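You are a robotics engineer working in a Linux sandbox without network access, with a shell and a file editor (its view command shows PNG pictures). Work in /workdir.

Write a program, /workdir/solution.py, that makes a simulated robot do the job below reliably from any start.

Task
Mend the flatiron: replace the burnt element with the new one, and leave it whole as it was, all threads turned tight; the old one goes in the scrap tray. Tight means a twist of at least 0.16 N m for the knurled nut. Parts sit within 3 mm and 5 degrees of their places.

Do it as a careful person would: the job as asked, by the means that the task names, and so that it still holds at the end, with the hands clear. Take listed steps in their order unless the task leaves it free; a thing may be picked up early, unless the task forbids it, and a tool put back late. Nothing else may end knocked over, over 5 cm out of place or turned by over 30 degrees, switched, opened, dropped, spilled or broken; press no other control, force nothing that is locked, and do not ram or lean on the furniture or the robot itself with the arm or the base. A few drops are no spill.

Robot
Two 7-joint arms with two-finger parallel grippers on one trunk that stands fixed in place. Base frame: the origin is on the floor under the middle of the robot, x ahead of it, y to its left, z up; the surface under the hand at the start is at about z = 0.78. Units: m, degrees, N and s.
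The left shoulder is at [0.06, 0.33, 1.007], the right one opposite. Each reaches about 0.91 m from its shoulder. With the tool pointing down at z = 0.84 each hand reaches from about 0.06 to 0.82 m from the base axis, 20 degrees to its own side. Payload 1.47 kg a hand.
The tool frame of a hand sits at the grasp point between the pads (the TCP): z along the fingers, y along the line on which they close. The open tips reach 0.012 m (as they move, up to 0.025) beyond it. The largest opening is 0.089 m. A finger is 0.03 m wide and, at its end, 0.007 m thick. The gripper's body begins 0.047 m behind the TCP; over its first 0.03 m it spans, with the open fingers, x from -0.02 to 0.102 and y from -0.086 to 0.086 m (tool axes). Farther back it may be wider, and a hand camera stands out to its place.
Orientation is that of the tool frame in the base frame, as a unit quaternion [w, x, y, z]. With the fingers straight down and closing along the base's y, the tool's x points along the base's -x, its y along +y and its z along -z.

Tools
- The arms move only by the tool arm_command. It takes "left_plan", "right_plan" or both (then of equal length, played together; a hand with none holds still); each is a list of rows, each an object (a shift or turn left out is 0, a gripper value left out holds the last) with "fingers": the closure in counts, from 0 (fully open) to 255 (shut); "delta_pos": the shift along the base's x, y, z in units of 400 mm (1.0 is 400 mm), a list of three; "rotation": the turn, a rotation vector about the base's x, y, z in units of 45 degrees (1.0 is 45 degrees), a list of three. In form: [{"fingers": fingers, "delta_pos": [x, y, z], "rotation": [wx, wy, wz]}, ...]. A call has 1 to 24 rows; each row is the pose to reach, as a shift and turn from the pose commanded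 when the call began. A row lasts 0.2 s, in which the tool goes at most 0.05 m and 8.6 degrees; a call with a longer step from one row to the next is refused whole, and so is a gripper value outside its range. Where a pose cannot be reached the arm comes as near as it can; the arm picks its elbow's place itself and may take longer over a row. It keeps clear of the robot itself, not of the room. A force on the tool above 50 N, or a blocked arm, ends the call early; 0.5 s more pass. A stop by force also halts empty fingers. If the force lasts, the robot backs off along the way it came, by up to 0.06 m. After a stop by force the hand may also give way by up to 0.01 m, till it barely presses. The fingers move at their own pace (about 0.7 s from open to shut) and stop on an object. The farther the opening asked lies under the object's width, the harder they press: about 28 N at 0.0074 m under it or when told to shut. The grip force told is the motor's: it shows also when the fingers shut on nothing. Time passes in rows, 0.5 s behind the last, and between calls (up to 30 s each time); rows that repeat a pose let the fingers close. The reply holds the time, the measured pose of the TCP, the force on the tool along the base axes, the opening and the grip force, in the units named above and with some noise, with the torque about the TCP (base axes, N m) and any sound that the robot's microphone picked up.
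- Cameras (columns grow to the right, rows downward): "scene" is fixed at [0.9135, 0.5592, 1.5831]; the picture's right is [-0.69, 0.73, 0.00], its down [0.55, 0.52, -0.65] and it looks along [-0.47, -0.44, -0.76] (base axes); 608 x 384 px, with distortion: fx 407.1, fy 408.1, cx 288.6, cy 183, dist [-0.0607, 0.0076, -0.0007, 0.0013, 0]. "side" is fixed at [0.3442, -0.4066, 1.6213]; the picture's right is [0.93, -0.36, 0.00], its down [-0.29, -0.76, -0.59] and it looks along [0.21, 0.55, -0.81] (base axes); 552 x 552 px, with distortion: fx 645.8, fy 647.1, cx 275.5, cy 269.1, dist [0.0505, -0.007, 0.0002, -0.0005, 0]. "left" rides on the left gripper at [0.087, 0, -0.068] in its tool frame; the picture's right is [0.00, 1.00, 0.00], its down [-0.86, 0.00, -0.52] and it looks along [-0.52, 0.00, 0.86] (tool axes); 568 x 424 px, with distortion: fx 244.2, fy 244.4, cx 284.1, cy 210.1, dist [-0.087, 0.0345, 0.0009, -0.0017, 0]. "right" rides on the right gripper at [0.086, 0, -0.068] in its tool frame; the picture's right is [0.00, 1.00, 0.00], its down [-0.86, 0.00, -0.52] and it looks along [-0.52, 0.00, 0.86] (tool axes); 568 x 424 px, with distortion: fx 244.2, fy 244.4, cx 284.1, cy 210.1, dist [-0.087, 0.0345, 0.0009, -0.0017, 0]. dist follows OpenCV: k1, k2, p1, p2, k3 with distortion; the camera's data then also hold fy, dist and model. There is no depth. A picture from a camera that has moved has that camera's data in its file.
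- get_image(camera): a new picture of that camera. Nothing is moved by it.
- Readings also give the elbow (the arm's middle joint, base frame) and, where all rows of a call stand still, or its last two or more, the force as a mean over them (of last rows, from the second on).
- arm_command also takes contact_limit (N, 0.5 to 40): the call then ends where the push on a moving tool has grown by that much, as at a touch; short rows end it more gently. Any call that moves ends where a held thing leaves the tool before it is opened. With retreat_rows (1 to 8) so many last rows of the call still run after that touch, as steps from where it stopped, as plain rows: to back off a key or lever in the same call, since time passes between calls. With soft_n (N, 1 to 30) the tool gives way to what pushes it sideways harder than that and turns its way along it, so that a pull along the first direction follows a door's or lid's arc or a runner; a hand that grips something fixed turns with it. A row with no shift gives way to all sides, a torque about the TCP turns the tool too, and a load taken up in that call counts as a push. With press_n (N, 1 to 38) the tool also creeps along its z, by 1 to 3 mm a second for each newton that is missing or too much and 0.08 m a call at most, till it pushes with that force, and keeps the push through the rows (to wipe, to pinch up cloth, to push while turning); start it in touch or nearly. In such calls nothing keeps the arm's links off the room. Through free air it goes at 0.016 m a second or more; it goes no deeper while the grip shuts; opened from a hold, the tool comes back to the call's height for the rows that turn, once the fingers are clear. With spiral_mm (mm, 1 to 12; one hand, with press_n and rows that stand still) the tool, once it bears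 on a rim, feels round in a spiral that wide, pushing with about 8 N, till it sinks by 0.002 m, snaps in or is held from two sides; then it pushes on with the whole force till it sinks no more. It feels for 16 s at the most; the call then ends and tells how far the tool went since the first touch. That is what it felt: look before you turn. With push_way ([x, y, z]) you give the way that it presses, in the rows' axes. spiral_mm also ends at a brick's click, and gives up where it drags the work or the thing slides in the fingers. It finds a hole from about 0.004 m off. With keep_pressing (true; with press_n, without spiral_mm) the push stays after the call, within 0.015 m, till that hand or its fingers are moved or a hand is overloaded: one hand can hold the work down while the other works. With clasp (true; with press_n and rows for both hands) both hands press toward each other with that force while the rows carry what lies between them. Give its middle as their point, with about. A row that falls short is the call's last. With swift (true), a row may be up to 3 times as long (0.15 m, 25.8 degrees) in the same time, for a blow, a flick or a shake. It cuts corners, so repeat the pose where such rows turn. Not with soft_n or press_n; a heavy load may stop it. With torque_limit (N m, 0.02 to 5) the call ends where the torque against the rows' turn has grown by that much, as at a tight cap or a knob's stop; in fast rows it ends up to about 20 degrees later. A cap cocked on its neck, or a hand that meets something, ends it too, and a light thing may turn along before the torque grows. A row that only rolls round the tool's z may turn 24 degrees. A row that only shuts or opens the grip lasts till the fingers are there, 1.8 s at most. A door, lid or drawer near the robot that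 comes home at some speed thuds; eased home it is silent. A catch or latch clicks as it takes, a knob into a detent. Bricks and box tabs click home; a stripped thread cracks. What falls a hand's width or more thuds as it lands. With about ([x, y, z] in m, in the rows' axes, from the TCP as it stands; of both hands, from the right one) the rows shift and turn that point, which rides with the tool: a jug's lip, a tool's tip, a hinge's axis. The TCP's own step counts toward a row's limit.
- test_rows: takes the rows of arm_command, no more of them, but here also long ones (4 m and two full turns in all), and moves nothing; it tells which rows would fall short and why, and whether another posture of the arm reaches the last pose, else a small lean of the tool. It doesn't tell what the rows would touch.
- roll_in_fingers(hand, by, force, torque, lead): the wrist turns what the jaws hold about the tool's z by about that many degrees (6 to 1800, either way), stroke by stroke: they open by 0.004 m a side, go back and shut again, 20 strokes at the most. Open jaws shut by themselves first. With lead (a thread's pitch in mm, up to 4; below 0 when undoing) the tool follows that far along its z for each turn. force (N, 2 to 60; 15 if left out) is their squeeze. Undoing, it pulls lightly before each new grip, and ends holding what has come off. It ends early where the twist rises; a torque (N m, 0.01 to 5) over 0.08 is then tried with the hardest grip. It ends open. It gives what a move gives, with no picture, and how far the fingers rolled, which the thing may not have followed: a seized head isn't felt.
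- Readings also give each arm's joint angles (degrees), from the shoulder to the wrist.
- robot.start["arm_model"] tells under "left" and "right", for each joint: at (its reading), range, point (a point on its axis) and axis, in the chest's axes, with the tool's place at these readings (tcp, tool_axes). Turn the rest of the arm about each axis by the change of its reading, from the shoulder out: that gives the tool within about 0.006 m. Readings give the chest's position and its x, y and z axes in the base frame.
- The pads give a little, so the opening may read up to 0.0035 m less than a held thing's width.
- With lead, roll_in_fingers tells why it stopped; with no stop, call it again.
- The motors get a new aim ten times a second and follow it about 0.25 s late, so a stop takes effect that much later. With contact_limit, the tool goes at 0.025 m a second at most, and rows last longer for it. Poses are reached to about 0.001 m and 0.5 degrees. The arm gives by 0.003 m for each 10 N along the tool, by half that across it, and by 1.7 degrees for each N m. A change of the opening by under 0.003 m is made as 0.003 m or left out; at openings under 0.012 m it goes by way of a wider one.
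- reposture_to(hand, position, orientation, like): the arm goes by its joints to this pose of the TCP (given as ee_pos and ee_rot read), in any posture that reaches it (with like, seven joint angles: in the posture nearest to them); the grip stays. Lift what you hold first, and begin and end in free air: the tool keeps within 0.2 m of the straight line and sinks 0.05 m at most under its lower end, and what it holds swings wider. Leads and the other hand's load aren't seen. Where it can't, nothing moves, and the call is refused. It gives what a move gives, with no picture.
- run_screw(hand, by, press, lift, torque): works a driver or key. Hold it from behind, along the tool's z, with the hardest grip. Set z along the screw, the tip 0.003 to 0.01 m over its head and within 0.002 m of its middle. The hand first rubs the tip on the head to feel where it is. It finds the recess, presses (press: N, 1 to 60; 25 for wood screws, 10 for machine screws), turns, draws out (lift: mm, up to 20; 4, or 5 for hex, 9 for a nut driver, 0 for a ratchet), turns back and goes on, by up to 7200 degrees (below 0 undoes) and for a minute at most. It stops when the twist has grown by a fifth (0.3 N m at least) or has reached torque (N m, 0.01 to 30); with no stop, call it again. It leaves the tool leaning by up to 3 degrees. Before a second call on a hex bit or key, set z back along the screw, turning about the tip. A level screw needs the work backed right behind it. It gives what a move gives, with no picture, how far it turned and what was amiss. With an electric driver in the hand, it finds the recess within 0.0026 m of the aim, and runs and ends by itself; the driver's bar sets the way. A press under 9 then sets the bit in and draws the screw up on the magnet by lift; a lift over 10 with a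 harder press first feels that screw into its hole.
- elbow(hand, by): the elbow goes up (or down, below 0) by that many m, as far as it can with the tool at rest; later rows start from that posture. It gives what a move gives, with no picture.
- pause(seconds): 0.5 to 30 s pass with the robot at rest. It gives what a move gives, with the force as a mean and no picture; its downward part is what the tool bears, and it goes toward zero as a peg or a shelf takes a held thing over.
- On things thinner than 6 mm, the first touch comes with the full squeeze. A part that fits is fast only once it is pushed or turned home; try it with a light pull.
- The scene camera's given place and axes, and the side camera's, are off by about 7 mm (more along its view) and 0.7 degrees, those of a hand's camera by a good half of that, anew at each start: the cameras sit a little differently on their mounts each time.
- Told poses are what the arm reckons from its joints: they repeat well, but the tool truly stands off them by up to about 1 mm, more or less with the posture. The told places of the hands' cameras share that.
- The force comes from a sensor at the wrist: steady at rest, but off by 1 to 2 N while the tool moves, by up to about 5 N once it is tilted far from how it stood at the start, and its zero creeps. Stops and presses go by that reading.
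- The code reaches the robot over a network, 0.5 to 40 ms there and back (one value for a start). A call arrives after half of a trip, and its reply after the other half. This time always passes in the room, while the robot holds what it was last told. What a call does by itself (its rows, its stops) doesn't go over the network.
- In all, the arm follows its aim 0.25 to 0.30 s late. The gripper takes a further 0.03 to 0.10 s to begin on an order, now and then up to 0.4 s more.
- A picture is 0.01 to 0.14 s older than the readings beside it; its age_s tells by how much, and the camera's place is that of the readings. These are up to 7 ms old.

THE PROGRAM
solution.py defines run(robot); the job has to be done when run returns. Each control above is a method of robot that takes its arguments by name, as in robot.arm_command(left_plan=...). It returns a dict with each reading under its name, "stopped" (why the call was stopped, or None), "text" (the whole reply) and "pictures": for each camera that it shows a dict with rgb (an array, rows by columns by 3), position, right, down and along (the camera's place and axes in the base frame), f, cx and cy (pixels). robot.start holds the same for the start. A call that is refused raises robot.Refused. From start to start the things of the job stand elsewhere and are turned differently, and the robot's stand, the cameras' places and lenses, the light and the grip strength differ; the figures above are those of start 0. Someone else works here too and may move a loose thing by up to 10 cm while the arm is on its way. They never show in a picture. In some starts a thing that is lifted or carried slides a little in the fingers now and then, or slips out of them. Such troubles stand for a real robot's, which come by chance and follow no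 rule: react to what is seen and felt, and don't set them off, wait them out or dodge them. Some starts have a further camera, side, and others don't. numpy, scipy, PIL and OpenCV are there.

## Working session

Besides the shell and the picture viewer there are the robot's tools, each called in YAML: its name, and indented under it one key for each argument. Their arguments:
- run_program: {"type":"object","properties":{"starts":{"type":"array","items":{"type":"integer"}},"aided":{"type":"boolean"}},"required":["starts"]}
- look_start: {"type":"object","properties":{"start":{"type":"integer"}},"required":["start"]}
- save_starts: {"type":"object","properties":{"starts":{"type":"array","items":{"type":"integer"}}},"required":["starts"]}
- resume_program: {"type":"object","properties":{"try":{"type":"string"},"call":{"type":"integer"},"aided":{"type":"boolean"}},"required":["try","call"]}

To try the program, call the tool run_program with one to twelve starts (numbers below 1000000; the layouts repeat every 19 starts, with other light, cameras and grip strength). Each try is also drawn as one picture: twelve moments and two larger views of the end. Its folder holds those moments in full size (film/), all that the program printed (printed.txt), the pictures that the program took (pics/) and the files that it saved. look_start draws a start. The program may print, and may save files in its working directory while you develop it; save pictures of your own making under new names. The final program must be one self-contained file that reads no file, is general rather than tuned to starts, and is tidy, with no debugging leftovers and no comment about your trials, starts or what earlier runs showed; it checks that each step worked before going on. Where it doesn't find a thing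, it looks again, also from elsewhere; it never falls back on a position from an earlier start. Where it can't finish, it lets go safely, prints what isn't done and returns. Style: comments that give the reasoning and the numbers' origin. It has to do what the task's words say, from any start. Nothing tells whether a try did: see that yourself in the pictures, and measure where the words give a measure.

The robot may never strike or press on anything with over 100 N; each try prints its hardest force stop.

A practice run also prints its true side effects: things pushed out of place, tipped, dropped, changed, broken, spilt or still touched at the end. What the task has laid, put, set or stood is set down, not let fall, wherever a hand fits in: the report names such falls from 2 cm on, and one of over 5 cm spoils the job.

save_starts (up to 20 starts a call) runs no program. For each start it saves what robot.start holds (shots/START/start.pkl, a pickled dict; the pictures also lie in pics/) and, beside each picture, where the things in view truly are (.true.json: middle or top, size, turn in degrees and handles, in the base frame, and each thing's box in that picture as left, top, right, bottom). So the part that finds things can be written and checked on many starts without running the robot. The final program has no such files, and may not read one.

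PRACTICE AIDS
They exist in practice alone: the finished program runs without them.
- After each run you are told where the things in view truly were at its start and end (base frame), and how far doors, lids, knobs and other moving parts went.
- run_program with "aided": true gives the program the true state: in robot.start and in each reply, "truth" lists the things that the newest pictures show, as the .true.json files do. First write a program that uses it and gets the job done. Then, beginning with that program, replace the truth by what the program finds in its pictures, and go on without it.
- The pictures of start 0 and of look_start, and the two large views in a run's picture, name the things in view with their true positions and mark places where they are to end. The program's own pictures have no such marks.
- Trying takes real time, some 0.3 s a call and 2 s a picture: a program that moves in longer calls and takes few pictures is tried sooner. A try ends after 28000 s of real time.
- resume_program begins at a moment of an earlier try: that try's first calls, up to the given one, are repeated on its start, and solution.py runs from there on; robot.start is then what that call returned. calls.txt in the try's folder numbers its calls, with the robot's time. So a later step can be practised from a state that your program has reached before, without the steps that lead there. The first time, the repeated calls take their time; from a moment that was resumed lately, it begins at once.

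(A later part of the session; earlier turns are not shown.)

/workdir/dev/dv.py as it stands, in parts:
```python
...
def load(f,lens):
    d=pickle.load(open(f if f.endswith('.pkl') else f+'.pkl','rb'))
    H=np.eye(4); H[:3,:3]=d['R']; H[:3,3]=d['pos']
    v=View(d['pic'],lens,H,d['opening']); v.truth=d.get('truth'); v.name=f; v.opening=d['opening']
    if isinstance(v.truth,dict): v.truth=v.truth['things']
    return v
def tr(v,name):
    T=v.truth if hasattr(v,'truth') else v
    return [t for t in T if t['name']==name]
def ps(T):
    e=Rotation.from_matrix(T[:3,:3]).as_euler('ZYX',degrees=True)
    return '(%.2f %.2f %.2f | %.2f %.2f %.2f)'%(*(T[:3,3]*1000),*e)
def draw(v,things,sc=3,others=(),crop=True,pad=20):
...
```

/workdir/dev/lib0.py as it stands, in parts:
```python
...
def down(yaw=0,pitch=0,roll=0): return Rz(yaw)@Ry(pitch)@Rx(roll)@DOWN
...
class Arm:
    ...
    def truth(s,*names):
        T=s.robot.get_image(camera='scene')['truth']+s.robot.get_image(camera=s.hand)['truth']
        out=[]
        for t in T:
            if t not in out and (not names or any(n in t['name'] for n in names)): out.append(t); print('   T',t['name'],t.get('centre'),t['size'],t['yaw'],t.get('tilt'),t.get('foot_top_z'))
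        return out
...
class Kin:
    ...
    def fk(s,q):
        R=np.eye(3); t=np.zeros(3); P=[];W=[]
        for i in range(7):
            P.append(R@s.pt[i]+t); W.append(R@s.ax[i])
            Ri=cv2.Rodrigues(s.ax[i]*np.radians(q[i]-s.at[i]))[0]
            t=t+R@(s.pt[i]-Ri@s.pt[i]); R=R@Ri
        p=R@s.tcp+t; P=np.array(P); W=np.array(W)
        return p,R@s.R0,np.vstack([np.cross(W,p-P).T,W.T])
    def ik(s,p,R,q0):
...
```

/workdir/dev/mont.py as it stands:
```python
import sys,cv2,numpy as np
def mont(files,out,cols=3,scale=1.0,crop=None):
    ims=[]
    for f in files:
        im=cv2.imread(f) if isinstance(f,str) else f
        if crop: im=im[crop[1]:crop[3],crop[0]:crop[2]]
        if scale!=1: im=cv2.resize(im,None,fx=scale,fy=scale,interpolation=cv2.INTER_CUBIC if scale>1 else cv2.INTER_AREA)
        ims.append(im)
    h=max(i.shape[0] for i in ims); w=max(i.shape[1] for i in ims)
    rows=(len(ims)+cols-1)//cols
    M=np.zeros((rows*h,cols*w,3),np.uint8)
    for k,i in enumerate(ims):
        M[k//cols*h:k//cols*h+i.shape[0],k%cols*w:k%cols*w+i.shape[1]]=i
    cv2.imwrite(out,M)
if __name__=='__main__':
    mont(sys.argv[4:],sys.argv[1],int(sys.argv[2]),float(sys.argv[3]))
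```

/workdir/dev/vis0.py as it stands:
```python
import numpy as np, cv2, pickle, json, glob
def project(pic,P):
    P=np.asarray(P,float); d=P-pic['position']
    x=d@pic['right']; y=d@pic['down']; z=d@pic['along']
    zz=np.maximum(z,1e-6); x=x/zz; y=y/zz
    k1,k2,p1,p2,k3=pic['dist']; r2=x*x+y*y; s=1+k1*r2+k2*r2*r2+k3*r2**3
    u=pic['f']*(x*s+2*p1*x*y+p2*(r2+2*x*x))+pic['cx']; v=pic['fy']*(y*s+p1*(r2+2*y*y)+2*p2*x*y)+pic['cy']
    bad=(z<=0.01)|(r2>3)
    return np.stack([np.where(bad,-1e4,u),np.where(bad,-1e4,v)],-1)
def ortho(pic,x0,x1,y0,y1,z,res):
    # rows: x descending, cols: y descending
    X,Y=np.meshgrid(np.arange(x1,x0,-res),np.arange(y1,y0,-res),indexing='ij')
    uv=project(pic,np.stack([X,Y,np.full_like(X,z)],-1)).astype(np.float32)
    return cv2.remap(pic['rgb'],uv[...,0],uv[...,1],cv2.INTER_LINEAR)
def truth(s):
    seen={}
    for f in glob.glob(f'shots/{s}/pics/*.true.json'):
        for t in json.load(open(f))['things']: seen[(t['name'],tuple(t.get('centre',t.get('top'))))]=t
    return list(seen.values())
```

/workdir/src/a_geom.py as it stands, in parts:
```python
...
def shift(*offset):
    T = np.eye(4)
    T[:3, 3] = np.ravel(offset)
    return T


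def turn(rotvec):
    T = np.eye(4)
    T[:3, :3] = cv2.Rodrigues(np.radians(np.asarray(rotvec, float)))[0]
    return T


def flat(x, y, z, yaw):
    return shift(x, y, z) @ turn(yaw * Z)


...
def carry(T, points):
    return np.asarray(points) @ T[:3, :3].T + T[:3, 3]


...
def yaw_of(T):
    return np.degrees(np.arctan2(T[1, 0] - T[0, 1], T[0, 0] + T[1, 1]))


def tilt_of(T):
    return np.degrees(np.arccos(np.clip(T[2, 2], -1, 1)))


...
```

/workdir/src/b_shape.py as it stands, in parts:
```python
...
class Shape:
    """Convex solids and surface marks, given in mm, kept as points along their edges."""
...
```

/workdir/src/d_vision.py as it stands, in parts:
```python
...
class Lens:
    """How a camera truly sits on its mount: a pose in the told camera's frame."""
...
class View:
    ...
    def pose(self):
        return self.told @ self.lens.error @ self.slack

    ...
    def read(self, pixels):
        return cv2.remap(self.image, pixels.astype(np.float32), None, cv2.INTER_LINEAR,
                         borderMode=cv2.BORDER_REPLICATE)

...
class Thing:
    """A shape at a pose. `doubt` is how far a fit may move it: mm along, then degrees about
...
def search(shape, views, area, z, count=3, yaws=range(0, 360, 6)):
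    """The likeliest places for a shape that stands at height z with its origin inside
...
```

```bash
cd /workdir; cat > dev/t5.py <<'E'
exec(open('/workdir/dev/dv.py').read())
IRON=Shape('iron').add(BASE,np.eye(4)).add(HOOD,shift(0,0,.008)).add(HANDLE,shift(0,0,.034)).add(NUT,shift(.05,0,.104)).add(NUT,shift(-.05,0,.104))
L={}
for s in (1,2,3,5,6,9,10,11,13,14,16,17):
    lens=Lens()
    V=[load('runs/010_start%d/%s'%(s,n),lens) for n in ('s0','s1','c0','c1','c2','e0','e1','e2')]
    T=sum([v.truth for v in V],[]); b=tr(T,'flatiron base')[0]; c=b['centre']; M=flat(*c[:2],.784,b['yaw'])@shift(-.01,0,0)
    t0=time.time()
    mat=[fit([Thing(MAT,f,(8,8,3,0,0,4))],V[:2],10*MM) for f in search(MAT,V[:2],(c[0]-.03,c[0]+.03,c[1]-.03,c[1]+.03),.78,1)][0]
    C=[fit([Thing(IRON,f,(8,8,3,0,0,4))],V[:2],8*MM) for f in search(IRON,V[:2],(c[0]-.03,c[0]+.03,c[1]-.03,c[1]+.03),.784)]
    sc=[round(float(x.score),2) for x in C]; iron=max(C,key=lambda t:t.score); m0=mat.score
    mat.pose[2,3]=.78; iron.pose[2,3]=.784; mat.doubt=iron.doubt=(5,5,0,0,0,3)
    fit([mat],V[:5],10*MM,others=[iron],lens_doubt=(3,3,5,.5,.5,.5))
    fit([iron,mat],V[:5],5*MM,lens_doubt=(3,3,5,.5,.5,.5))
    print(s,'%.1fs'%(time.time()-t0),sc,'%.2f'%m0,'lens',ps(lens.error),'iron',ps(inv(M)@iron.pose),'%.2f %.2f'%(iron.score,mat.score))
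    print('    per view',*[(inv(iron.pose)@fit([Thing(IRON,iron.pose,(2,2,1,0,0,1))],[v],2*MM).pose)[:3,3].round(4)*1000 for v in V[2:5]])
    L[s]=lens.error
pickle.dump(L,open('v/lens.pkl','wb'))
E
python3 dev/t5.py
```

```text
1 2.1s [0.42, 0.34, 0.31] 0.67 lens (-0.57 -2.10 5.74 | -0.30 -0.08 -0.19) iron (9.08 3.96 0.00 | -1.31 0.00 0.00) 0.25 0.80
    per view [-0.1 -0.4  0.5] [-0.2  0.  -0.2] [-0.1 -0.5 -0.3]
2 2.0s [0.49, 0.36, 0.39] 0.59 lens (-0.22 0.72 8.51 | -0.52 -0.25 0.29) iron (4.35 7.42 0.00 | -1.76 0.00 0.00) 0.28 0.73
    per view [-1.1  1.2  0.1] [-0.1 -0.5 -0.1] [0.  0.2 0.2]
3 2.2s [0.66, 0.46, 0.36] 0.69 lens (0.89 1.64 1.05 | -0.07 -0.02 -0.50) iron (0.81 -3.19 0.00 | 1.06 0.00 0.00) 0.46 0.87
    per view [-0.9  1.5  0.6] [ 0.   0.  -0.2] [ 0.5  1.6 -0.3]
5 2.1s [0.62, 0.45, 0.34] 0.80 lens (3.11 -2.02 -8.93 | -0.28 -0.09 0.02) iron (3.80 2.44 0.00 | -0.13 0.00 0.00) 0.38 0.79
    per view [ 0.2 -1.2 -1.4] [-1.9 -1.  -0.4] [-0.6  0.3  0.2]
6 2.0s [0.6, 0.33, 0.37] 0.73 lens (2.14 0.75 -4.58 | -0.11 0.19 -0.01) iron (0.76 0.15 0.00 | -0.10 0.00 0.00) 0.58 0.86
    per view [-0.2 -0.1  0.4] [-0.1 -0.1  0.6] [ 0.1 -0.1  0. ]
9 2.1s [0.52, 0.34, 0.32] 0.73 lens (1.20 0.61 -1.80 | -0.50 -0.08 0.03) iron (-0.97 0.79 0.00 | -0.08 0.00 0.00) 0.55 0.87
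    per view [-0.1 -0.   0.8] [-0.   0.5  0.3] [-0.2 -0.4  0.3]
10 2.0s [0.36, 0.3, 0.3] 0.72 lens (0.24 0.87 5.12 | 0.14 -0.20 -0.41) iron (9.35 4.24 0.00 | 0.05 0.00 0.00) 0.24 0.86
    per view [ 0.3  0.3 -0.6] [ 0.1 -0.   0.6] [ 0.4 -0.3 -0.3]
11 2.1s [0.38, 0.23, 0.27] 0.75 lens (1.51 2.99 1.27 | -0.75 -0.22 -0.11) iron (-0.52 -1.83 0.00 | -0.04 0.00 0.00) 0.48 0.81
    per view [-0.8  0.4  0.6] [ 0.4  1.9 -0.1] [ 0.2  0.1 -0.2]
13 2.1s [0.49, 0.32, 0.28] 0.48 lens (0.31 0.46 -0.98 | -0.92 0.29 -0.30) iron (-0.99 0.70 0.00 | 0.48 0.00 0.00) 0.61 0.86
    per view [-0.1 -0.3  0.5] [0.1 0.5 1.1] [-0.5  0.1 -0.9]
14 2.0s [0.58, 0.4, 0.3] 0.59 lens (-0.01 0.72 -8.97 | 0.41 -0.36 0.02) iron (0.42 1.44 0.00 | -0.40 0.00 0.00) 0.48 0.83
    per view [ 0.5 -0.7  1.1] [ 0.4 -0.2  1.4] [ 0.3 -1.3 -0.3]
16 2.1s [0.59, 0.43, 0.27] 0.85 lens (0.45 5.15 -3.92 | 0.25 0.16 -0.14) iron (1.07 -1.03 0.00 | 0.19 0.00 0.00) 0.61 0.91
    per view [-0.3 -0.2  0.5] [0.2 0.4 0.5] [-0.7  0.1 -0.7]
17 2.0s [0.62, 0.46, 0.27] 0.70 lens (-1.86 0.32 -4.03 | -0.21 0.00 -0.24) iron (1.11 -0.45 0.00 | 0.51 0.00 0.00) 0.57 0.86
    per view [-0.1 -0.3  0.6] [-0.   0.3  0.6] [ 0.2 -0.3 -0.4]
```

```bash
cd /workdir; cat > dev/t6.py <<'E'
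exec(open('/workdir/dev/dv.py').read())
L=pickle.load(open('v/lens.pkl','rb')); ims=[]
for s in L:
    lens=Lens(); lens.error=L[s]
    V=[load('runs/010_start%d/%s'%(s,n),lens) for n in ('e0','e1')]
    T=sum([v.truth for v in V],[]); b=tr(T,'new element')[0]; c=b['centre']; t0=time.time()
    f=search(NEW,V,(c[0]-.1,c[0]+.1,c[1]-.1,c[1]+.1),.795)[0]; R=[]
    for a,p in [(0,0),(0,7),(0,-7),(10,0),(-10,0),(10,7),(-10,7),(10,-7),(-10,-7)]:
        t=Thing(NEW,f@turn([a,p,0]),(6,6,8,8,6,4)); fit([t],V,6*MM,rounds=10); R.append(t)
    t=max(R,key=lambda t:t.score)
    print(s,'%.1fs'%(time.time()-t0),(carry(t.pose,[.008,0,.008])-c).round(4)*1000,b['yaw'],b['tilt'],ps(t.pose),'%.1f'%tilt_of(t.pose),np.array([r.score for r in R]).round(2),flush=True)
    ims.append(draw(V[0],[t],2))
mont(ims,'v/m1.png',4)
E
python3 dev/t6.py
```

```text
1 1.5s [ 0.  -1.2  0.6] 139.0 6 (615.07 420.51 793.03 | 139.01 -4.29 -5.35) 6.9 [0.64 0.64 0.64 0.64 0.64 0.64 0.64 0.64 0.64]
2 1.5s [0.2 1.4 0.6] 164.0 0 (709.94 557.23 796.62 | 164.06 0.16 -0.17) 0.2 [0.73 0.56 0.67 0.47 0.47 0.49 0.54 0.64 0.39]
3 1.5s [-1.  -1.  -0.7] 114.0 13 (558.04 402.36 789.70 | 114.31 1.15 -13.56) 13.6 [0.72 0.72 0.72 0.66 0.72 0.43 0.72 0.46 0.72]
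5 1.4s [-0.7 -0.1  0.2] -32.0 5 (633.65 392.30 796.74 | -31.41 -3.54 -3.85) 5.2 [0.74 0.74 0.74 0.74 0.74 0.59 0.74 0.74 0.74]
6 1.5s [0.4 0.1 1.1] -126.0 0 (742.18 381.53 797.09 | -126.29 0.08 -0.13) 0.1 [0.76 0.76 0.76 0.76 0.76 0.76 0.76 0.76 0.76]
9 1.5s [0.1 1.5 1.2] -62.0 12 (589.95 494.47 797.50 | -61.66 -6.25 10.39) 12.1 [0.73 0.73 0.73 0.73 0.73 0.73 0.73 0.73 0.73]
10 1.5s [ 1.2 -0.4  1.1] 152.0 0 (705.32 423.85 797.08 | 151.80 0.10 -0.13) 0.2 [0.72 0.72 0.72 0.72 0.72 0.72 0.72 0.72 0.72]
11 1.5s [-1.2  0.4  0.2] -171.0 7 (625.55 407.61 794.19 | -170.91 -0.29 -7.05) 7.1 [0.75 0.75 0.75 0.75 0.75 0.75 0.75 0.75 0.75]
13 1.5s [1.4 1.3 0.3] 103.0 19 (570.80 353.05 794.85 | 102.91 0.62 -19.58) 19.6 [0.72 0.36 0.51 0.37 0.73 0.3  0.73 0.33 0.72]
14 1.4s [ 1.9 -0.3  1.8] -154.0 14 (577.43 518.70 792.60 | -154.11 3.90 14.09) 14.6 [0.68 0.68 0.36 0.68 0.41 0.68 0.37 0.68 0.31]
16 1.4s [-1.2  0.  -0.6] -27.0 7 (548.12 360.69 793.53 | -27.21 0.72 7.68) 7.7 [0.79 0.79 0.79 0.79 0.79 0.79 0.79 0.79 0.79]
17 1.5s [-0.2 -0.6  0.2] 55.0 12 (679.95 518.45 794.76 | 55.41 -4.33 -11.40) 12.2 [0.72 0.72 0.72 0.72 0.72 0.49 0.72 0.72 0.72]
```

```bash
cd /workdir; python3 - <<'E'
s=open('dev/t5.py').read()
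s=s.replace("    fit([iron,mat],V[:5],5*MM","""    x,y=iron.pose[:2,3]; y0=yaw_of(iron.pose)
    C=[fit([Thing(IRON,f,(3,3,0,0,0,2))],V[2:5],3*MM) for f in search(IRON,V[2:5],(x-.03,x+.03,y-.03,y+.03),.784,2,np.r_[y0-12:y0+13:3,y0+168:y0+193:3])]
    sc=[round(float(x.score),2) for x in C]; iron=max(C,key=lambda t:t.score)
    fit([iron,mat],V[:5],2*MM""")
s=s.replace("    L[s]=","    ims.append(draw(V[3],[iron,mat],2)); L[s]=").replace("L={}","L={};ims=[]")+"mont(ims,'v/m2.png',4,.8)\n"
open('dev/t5.py','w').write(s)
E
python3 dev/t5.py
```

```text
1 3.1s [0.54, 0.39] 0.67 lens (-1.18 -3.27 6.36 | -0.45 0.10 -0.34) iron (1.36 -0.30 0.00 | 0.50 0.00 0.00) 0.58 0.83
    per view [-0.3 -0.3  0.2] [0.1 0.2 0.3] [-0.  -0.2 -0.3]
2 3.1s [0.56, 0.42] 0.59 lens (-1.33 1.02 9.04 | -0.30 -0.09 0.41) iron (-0.19 0.28 0.00 | 0.34 0.00 0.00) 0.61 0.84
    per view [ 0.1 -0.3 -0.3] [0.2 0.2 1.2] [-0.1 -0.1 -0.4]
3 3.1s [0.6, 0.36] 0.69 lens (-0.67 2.33 0.92 | -0.12 0.22 -0.48) iron (0.42 -0.85 0.00 | 0.53 0.00 0.00) 0.63 0.89
    per view [0.1 0.  0.5] [-0.1 -0.1  0.7] [0.3 0.1 0.2]
5 3.0s [0.55, 0.41] 0.80 lens (2.11 -4.04 -8.54 | 0.08 0.02 -0.28) iron (0.68 0.43 0.00 | -0.30 0.00 0.00) 0.59 0.86
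    per view [-0.2 -0.3  0.6] [ 0.2  0.5 -0. ] [-0.6 -0.3 -0.4]
6 3.0s [0.57, 0.41] 0.73 lens (2.14 0.78 -4.59 | -0.12 0.19 -0.00) iron (0.71 0.14 0.00 | -0.08 0.00 0.00) 0.58 0.86
    per view [-0.1 -0.1  0.5] [-0.1 -0.1  0.6] [ 0.1 -0.1  0. ]
9 3.1s [0.49, 0.38] 0.73 lens (1.19 0.66 -1.79 | -0.50 -0.08 0.03) iron (-1.02 0.80 0.00 | -0.08 0.00 0.00) 0.55 0.87
    per view [-0.1 -0.   0.8] [0.  0.5 0.3] [-0.2 -0.4  0.3]
10 2.9s [0.41, 0.29] 0.72 lens (-0.26 0.45 5.42 | 0.02 -0.10 -0.48) iron (0.17 0.44 0.00 | 0.25 0.00 0.00) 0.53 0.85
    per view [-0.3  0.2  0.6] [-0.2 -0.1  1.2] [ 0.3 -0.4  0.2]
11 3.0s [0.56, 0.37] 0.75 lens (0.66 4.70 1.62 | -0.73 -0.12 0.10) iron (-0.21 -1.01 0.00 | -0.04 0.00 0.00) 0.55 0.87
    per view [-0.2 -0.1  1. ] [0.  0.2 0.5] [-0.2 -0.2 -0.3]
13 3.1s [0.58, 0.4] 0.48 lens (0.30 0.54 -1.00 | -0.93 0.30 -0.28) iron (-1.12 0.75 0.00 | 0.52 0.00 0.00) 0.61 0.87
    per view [-0.  -0.3  0.4] [0.3 0.5 1.1] [-0.5  0.  -0.8]
14 3.1s [0.55, 0.4] 0.59 lens (-0.25 0.16 -7.85 | 0.35 -0.32 -0.04) iron (1.22 0.62 0.00 | -0.76 0.00 0.00) 0.59 0.86
    per view [0.3 0.1 0.9] [-0.3  0.3  0.5] [-0.  -0.5 -0.6]
16 3.1s [0.63, 0.41] 0.85 lens (0.42 5.47 -3.90 | 0.24 0.17 -0.09) iron (0.95 -0.95 0.00 | 0.17 0.00 0.00) 0.61 0.91
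    per view [-0.2 -0.2  0.6] [0.4 0.3 0.6] [-0.6  0.  -0.6]
17 3.0s [0.52, 0.38] 0.70 lens (-1.87 0.31 -4.02 | -0.21 0.00 -0.24) iron (1.14 -0.46 0.00 | 0.50 0.00 0.00) 0.57 0.86
    per view [-0.1 -0.3  0.6] [-0.1  0.3  0.6] [ 0.2 -0.3 -0.4]
```

View /workdir/v/m2.png

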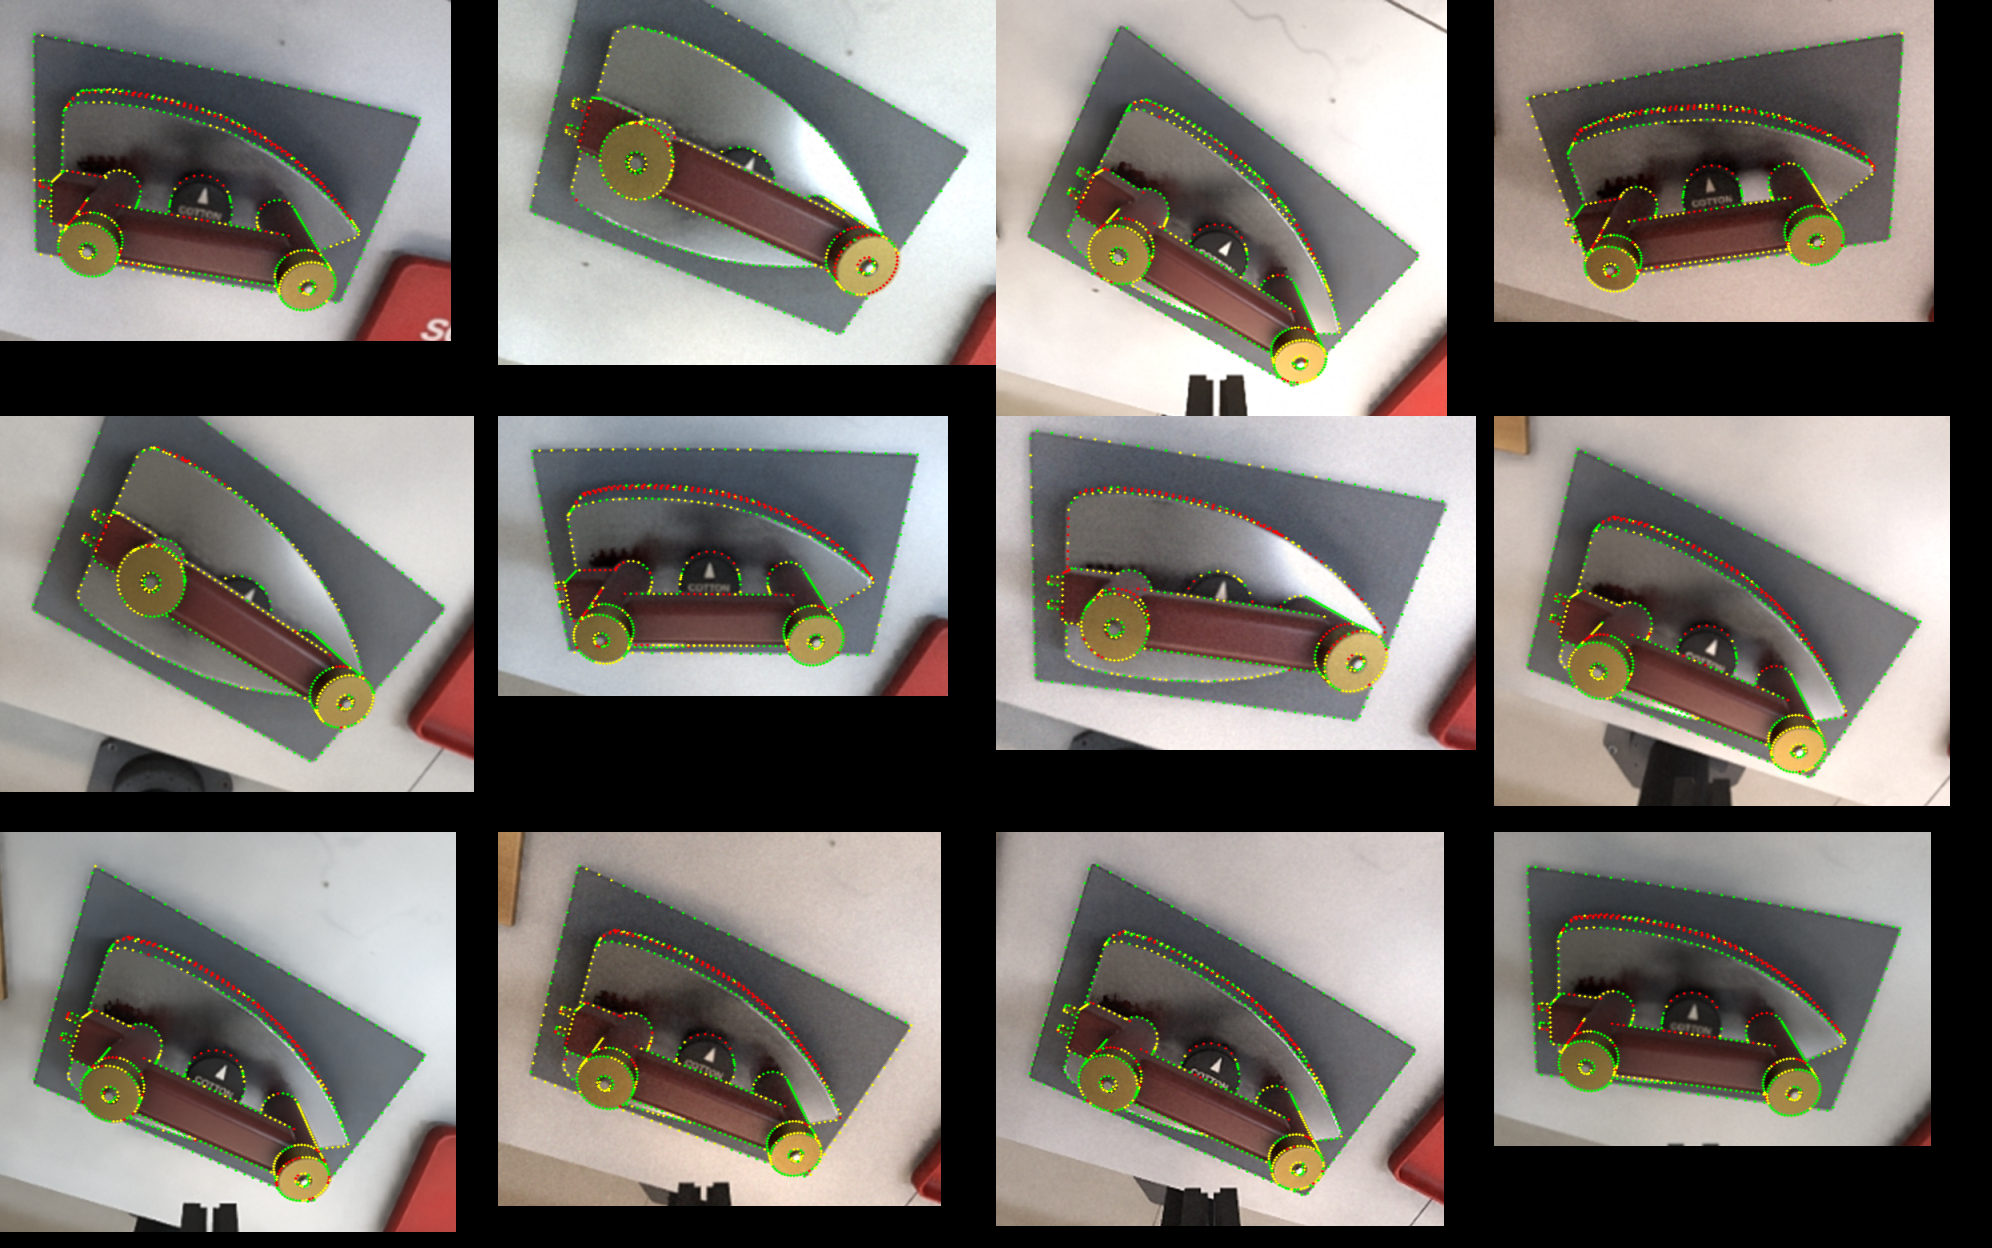

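```bash
cd /workdir
grep -ho "stop [a-zA-Z].*" runs/*/printed.txt | sed -E 's/[0-9.]+/N/g' | sort | uniq -c; python3 - <<'E'
import sys,pickle; sys.path.insert(0,'dev')
from lib0 import *
from vis0 import truth
st=pickle.load(open('shots/0/start.pkl','rb')); K=Kin(st,'left'); sh=np.array([.06,.33,0])
def q(r,z): return K.ik(sh+[r,0,z],down(-90),[0,20,0,100,0,60,90])
for r0,r1,z in [(.35,.68,.96),(.45,.68,.96),(.55,.68,.96),(.55,.665,.996),(.35,.5,.96)]:
    a,b=q(r0,z),q(r1,z); print(r0,r1,a.round(),b.round(),[round(1000*(K.fk(a+(b-a)*t)[0][2]-z)) for t in (.25,.5,.75)])
for s in range(19):
    T={t['name']:t for t in truth(s)}
    st=pickle.load(open(f'shots/{s}/start.pkl','rb'))
    print(s,*[(T[n]['centre'][:2],T[n]['yaw']) for n in ['flatiron base','scrap tray','element rest','new element'] if n in T],T.get('plastic cup',{}).get('centre'),st['left_ee_pos'],st['left_joint angles'][0],st['left_joint angles'][6])
E
```

```text
     38 stop None
      1 stop it has come off its thread and is still held
      1 stop stopped in row N (left hand): the force on the tool changed by as much as was asked; the 
     20 stop stopped in row N (left hand): the force on the tool changed by as much as was asked; the c
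      4 stop stopped in row N (left hand): the force on the tool changed by as much as was asked; the commanded pose now lies on the row's line, as far along as the tool got
      1 stop stopped in row N (left hand): the held thing left the tool; the commanded pose is now the 
      1 stop stopped in row N (left hand): the torque grew by the amount asked; the commanded pose is 
      1 stop stopped in row N (left hand): the torque grew by the amount asked; the commanded pose is n
      1 stop the twist at the wrist rose to the torque asked for
0.35 0.68 [ -0. -23.   0. 141.   0.  62.  90.] [-0. 49. -0. 46.  0. 85. 90.] [40, 52, 37]
0.45 0.68 [ -0.  -3.   0. 122.   0.  61.  90.] [-0. 49. -0. 46.  0. 85. 90.] [19, 25, 18]
0.55 0.68 [-0. 16. -0. 98.  0. 66. 90.] [-0. 49. -0. 46.  0. 85. 90.] [7, 9, 7]
0.55 0.665 [-0. 15. -0. 94.  0. 72. 90.] [-0. 45. -0. 47.  0. 88. 90.] [6, 8, 6]
0.35 0.5 [ -0. -23.   0. 141.   0.  62.  90.] [ -0.   6.  -0. 111.   0.  63.  90.] [7, 9, 7]
0 ([0.539, 0.17], -91.0) ([0.537, -0.113], -91.0) ([0.553, 0.438], -65.0) ([0.489, 0.404], 176.0) None [0.4187, 0.3622, 1.0895] -52.1 158.3
1 ([0.667, 0.179], -81.0) ([0.628, -0.1], -80.0) ([0.609, 0.426], 139.0) None [0.3292, 0.2124, 1.1527] 78.6 -130.1
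2 ([0.731, 0.202], -93.0) ([0.692, -0.136], -76.0) ([0.702, 0.558], 164.0) None [0.3781, 0.267, 1.0711] 72.6 -139.2
3 ([0.607, 0.152], -104.0) ([0.538, -0.157], -98.0) ([0.621, 0.443], -73.0) ([0.554, 0.41], 114.0) None [0.4173, 0.2731, 1.0789] 72.1 -146.1
4 ([0.624, 0.218], -89.0) ([0.636, -0.054], -98.0) ([0.584, 0.477], 145.0) None [0.3499, 0.3037, 1.1515] 58.5 -149.1
5 ([0.641, 0.145], -61.0) ([0.655, -0.186], -82.0) ([0.641, 0.389], -32.0) None [0.3232, 0.2214, 1.1597] 67.2 -136.0
6 ([0.712, 0.124], -100.0) ([0.737, 0.375], -126.0) None [0.4054, 0.2231, 1.0919] 78.3 -139.4
7 ([0.611, 0.102], -74.0) ([0.641, -0.238], -85.0) ([0.651, 0.438], 149.0) None [0.3248, 0.6304, 1.1027] -46.5 131.8
8 ([0.641, 0.2], -99.0) ([0.603, -0.07], -89.0) ([0.665, 0.488], -73.0) ([0.615, 0.516], 161.0) None [0.4107, 0.3412, 1.0622] -59.1 154.5
9 ([0.586, 0.191], -70.0) ([0.547, -0.097], -88.0) ([0.633, 0.482], -95.0) ([0.592, 0.486], -62.0) None [0.3868, 0.368, 1.0763] -63.0 147.7
10 ([0.707, 0.108], -78.0) ([0.697, 0.428], 152.0) None [0.3898, 0.2497, 1.1556] 87.0 -135.1
11 ([0.523, 0.102], -93.0) ([0.59, -0.216], -80.0) ([0.619, 0.405], -171.0) None [0.3568, 0.1617, 1.1545] 54.1 -142.4
12 ([0.584, 0.15], -97.0) ([0.578, -0.128], -90.0) ([0.602, 0.522], 59.0) None [0.3364, 0.2006, 1.1456] 62.1 -139.0
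13 ([0.59, 0.087], -96.0) ([0.572, -0.211], -76.0) ([0.565, 0.359], 103.0) None [0.3378, 0.1993, 1.1499] 67.6 -136.3
14 ([0.572, 0.194], -93.0) ([0.579, -0.135], -92.0) ([0.567, 0.517], -154.0) None [0.3528, 0.2994, 1.1208] -54.4 155.1
15 ([0.663, 0.079], -80.0) ([0.652, -0.202], -87.0) ([0.663, 0.438], 98.0) None [0.3309, 0.2094, 1.1341] 63.3 -138.0
16 ([0.503, 0.144], -97.0) ([0.517, -0.143], -98.0) ([0.58, 0.42], -94.0) ([0.556, 0.356], -27.0) None [0.389, 0.2506, 1.125] 73.6 -141.5
17 ([0.683, 0.251], -79.0) ([0.631, -0.085], -95.0) ([0.683, 0.526], 55.0) None [0.4072, 0.3731, 1.084] -31.1 164.7
18 ([0.603, 0.23], -103.0) ([0.63, -0.077], -92.0) ([0.631, 0.565], 112.0) None [0.4366, 0.4032, 1.1618] -81.9 147.3
```

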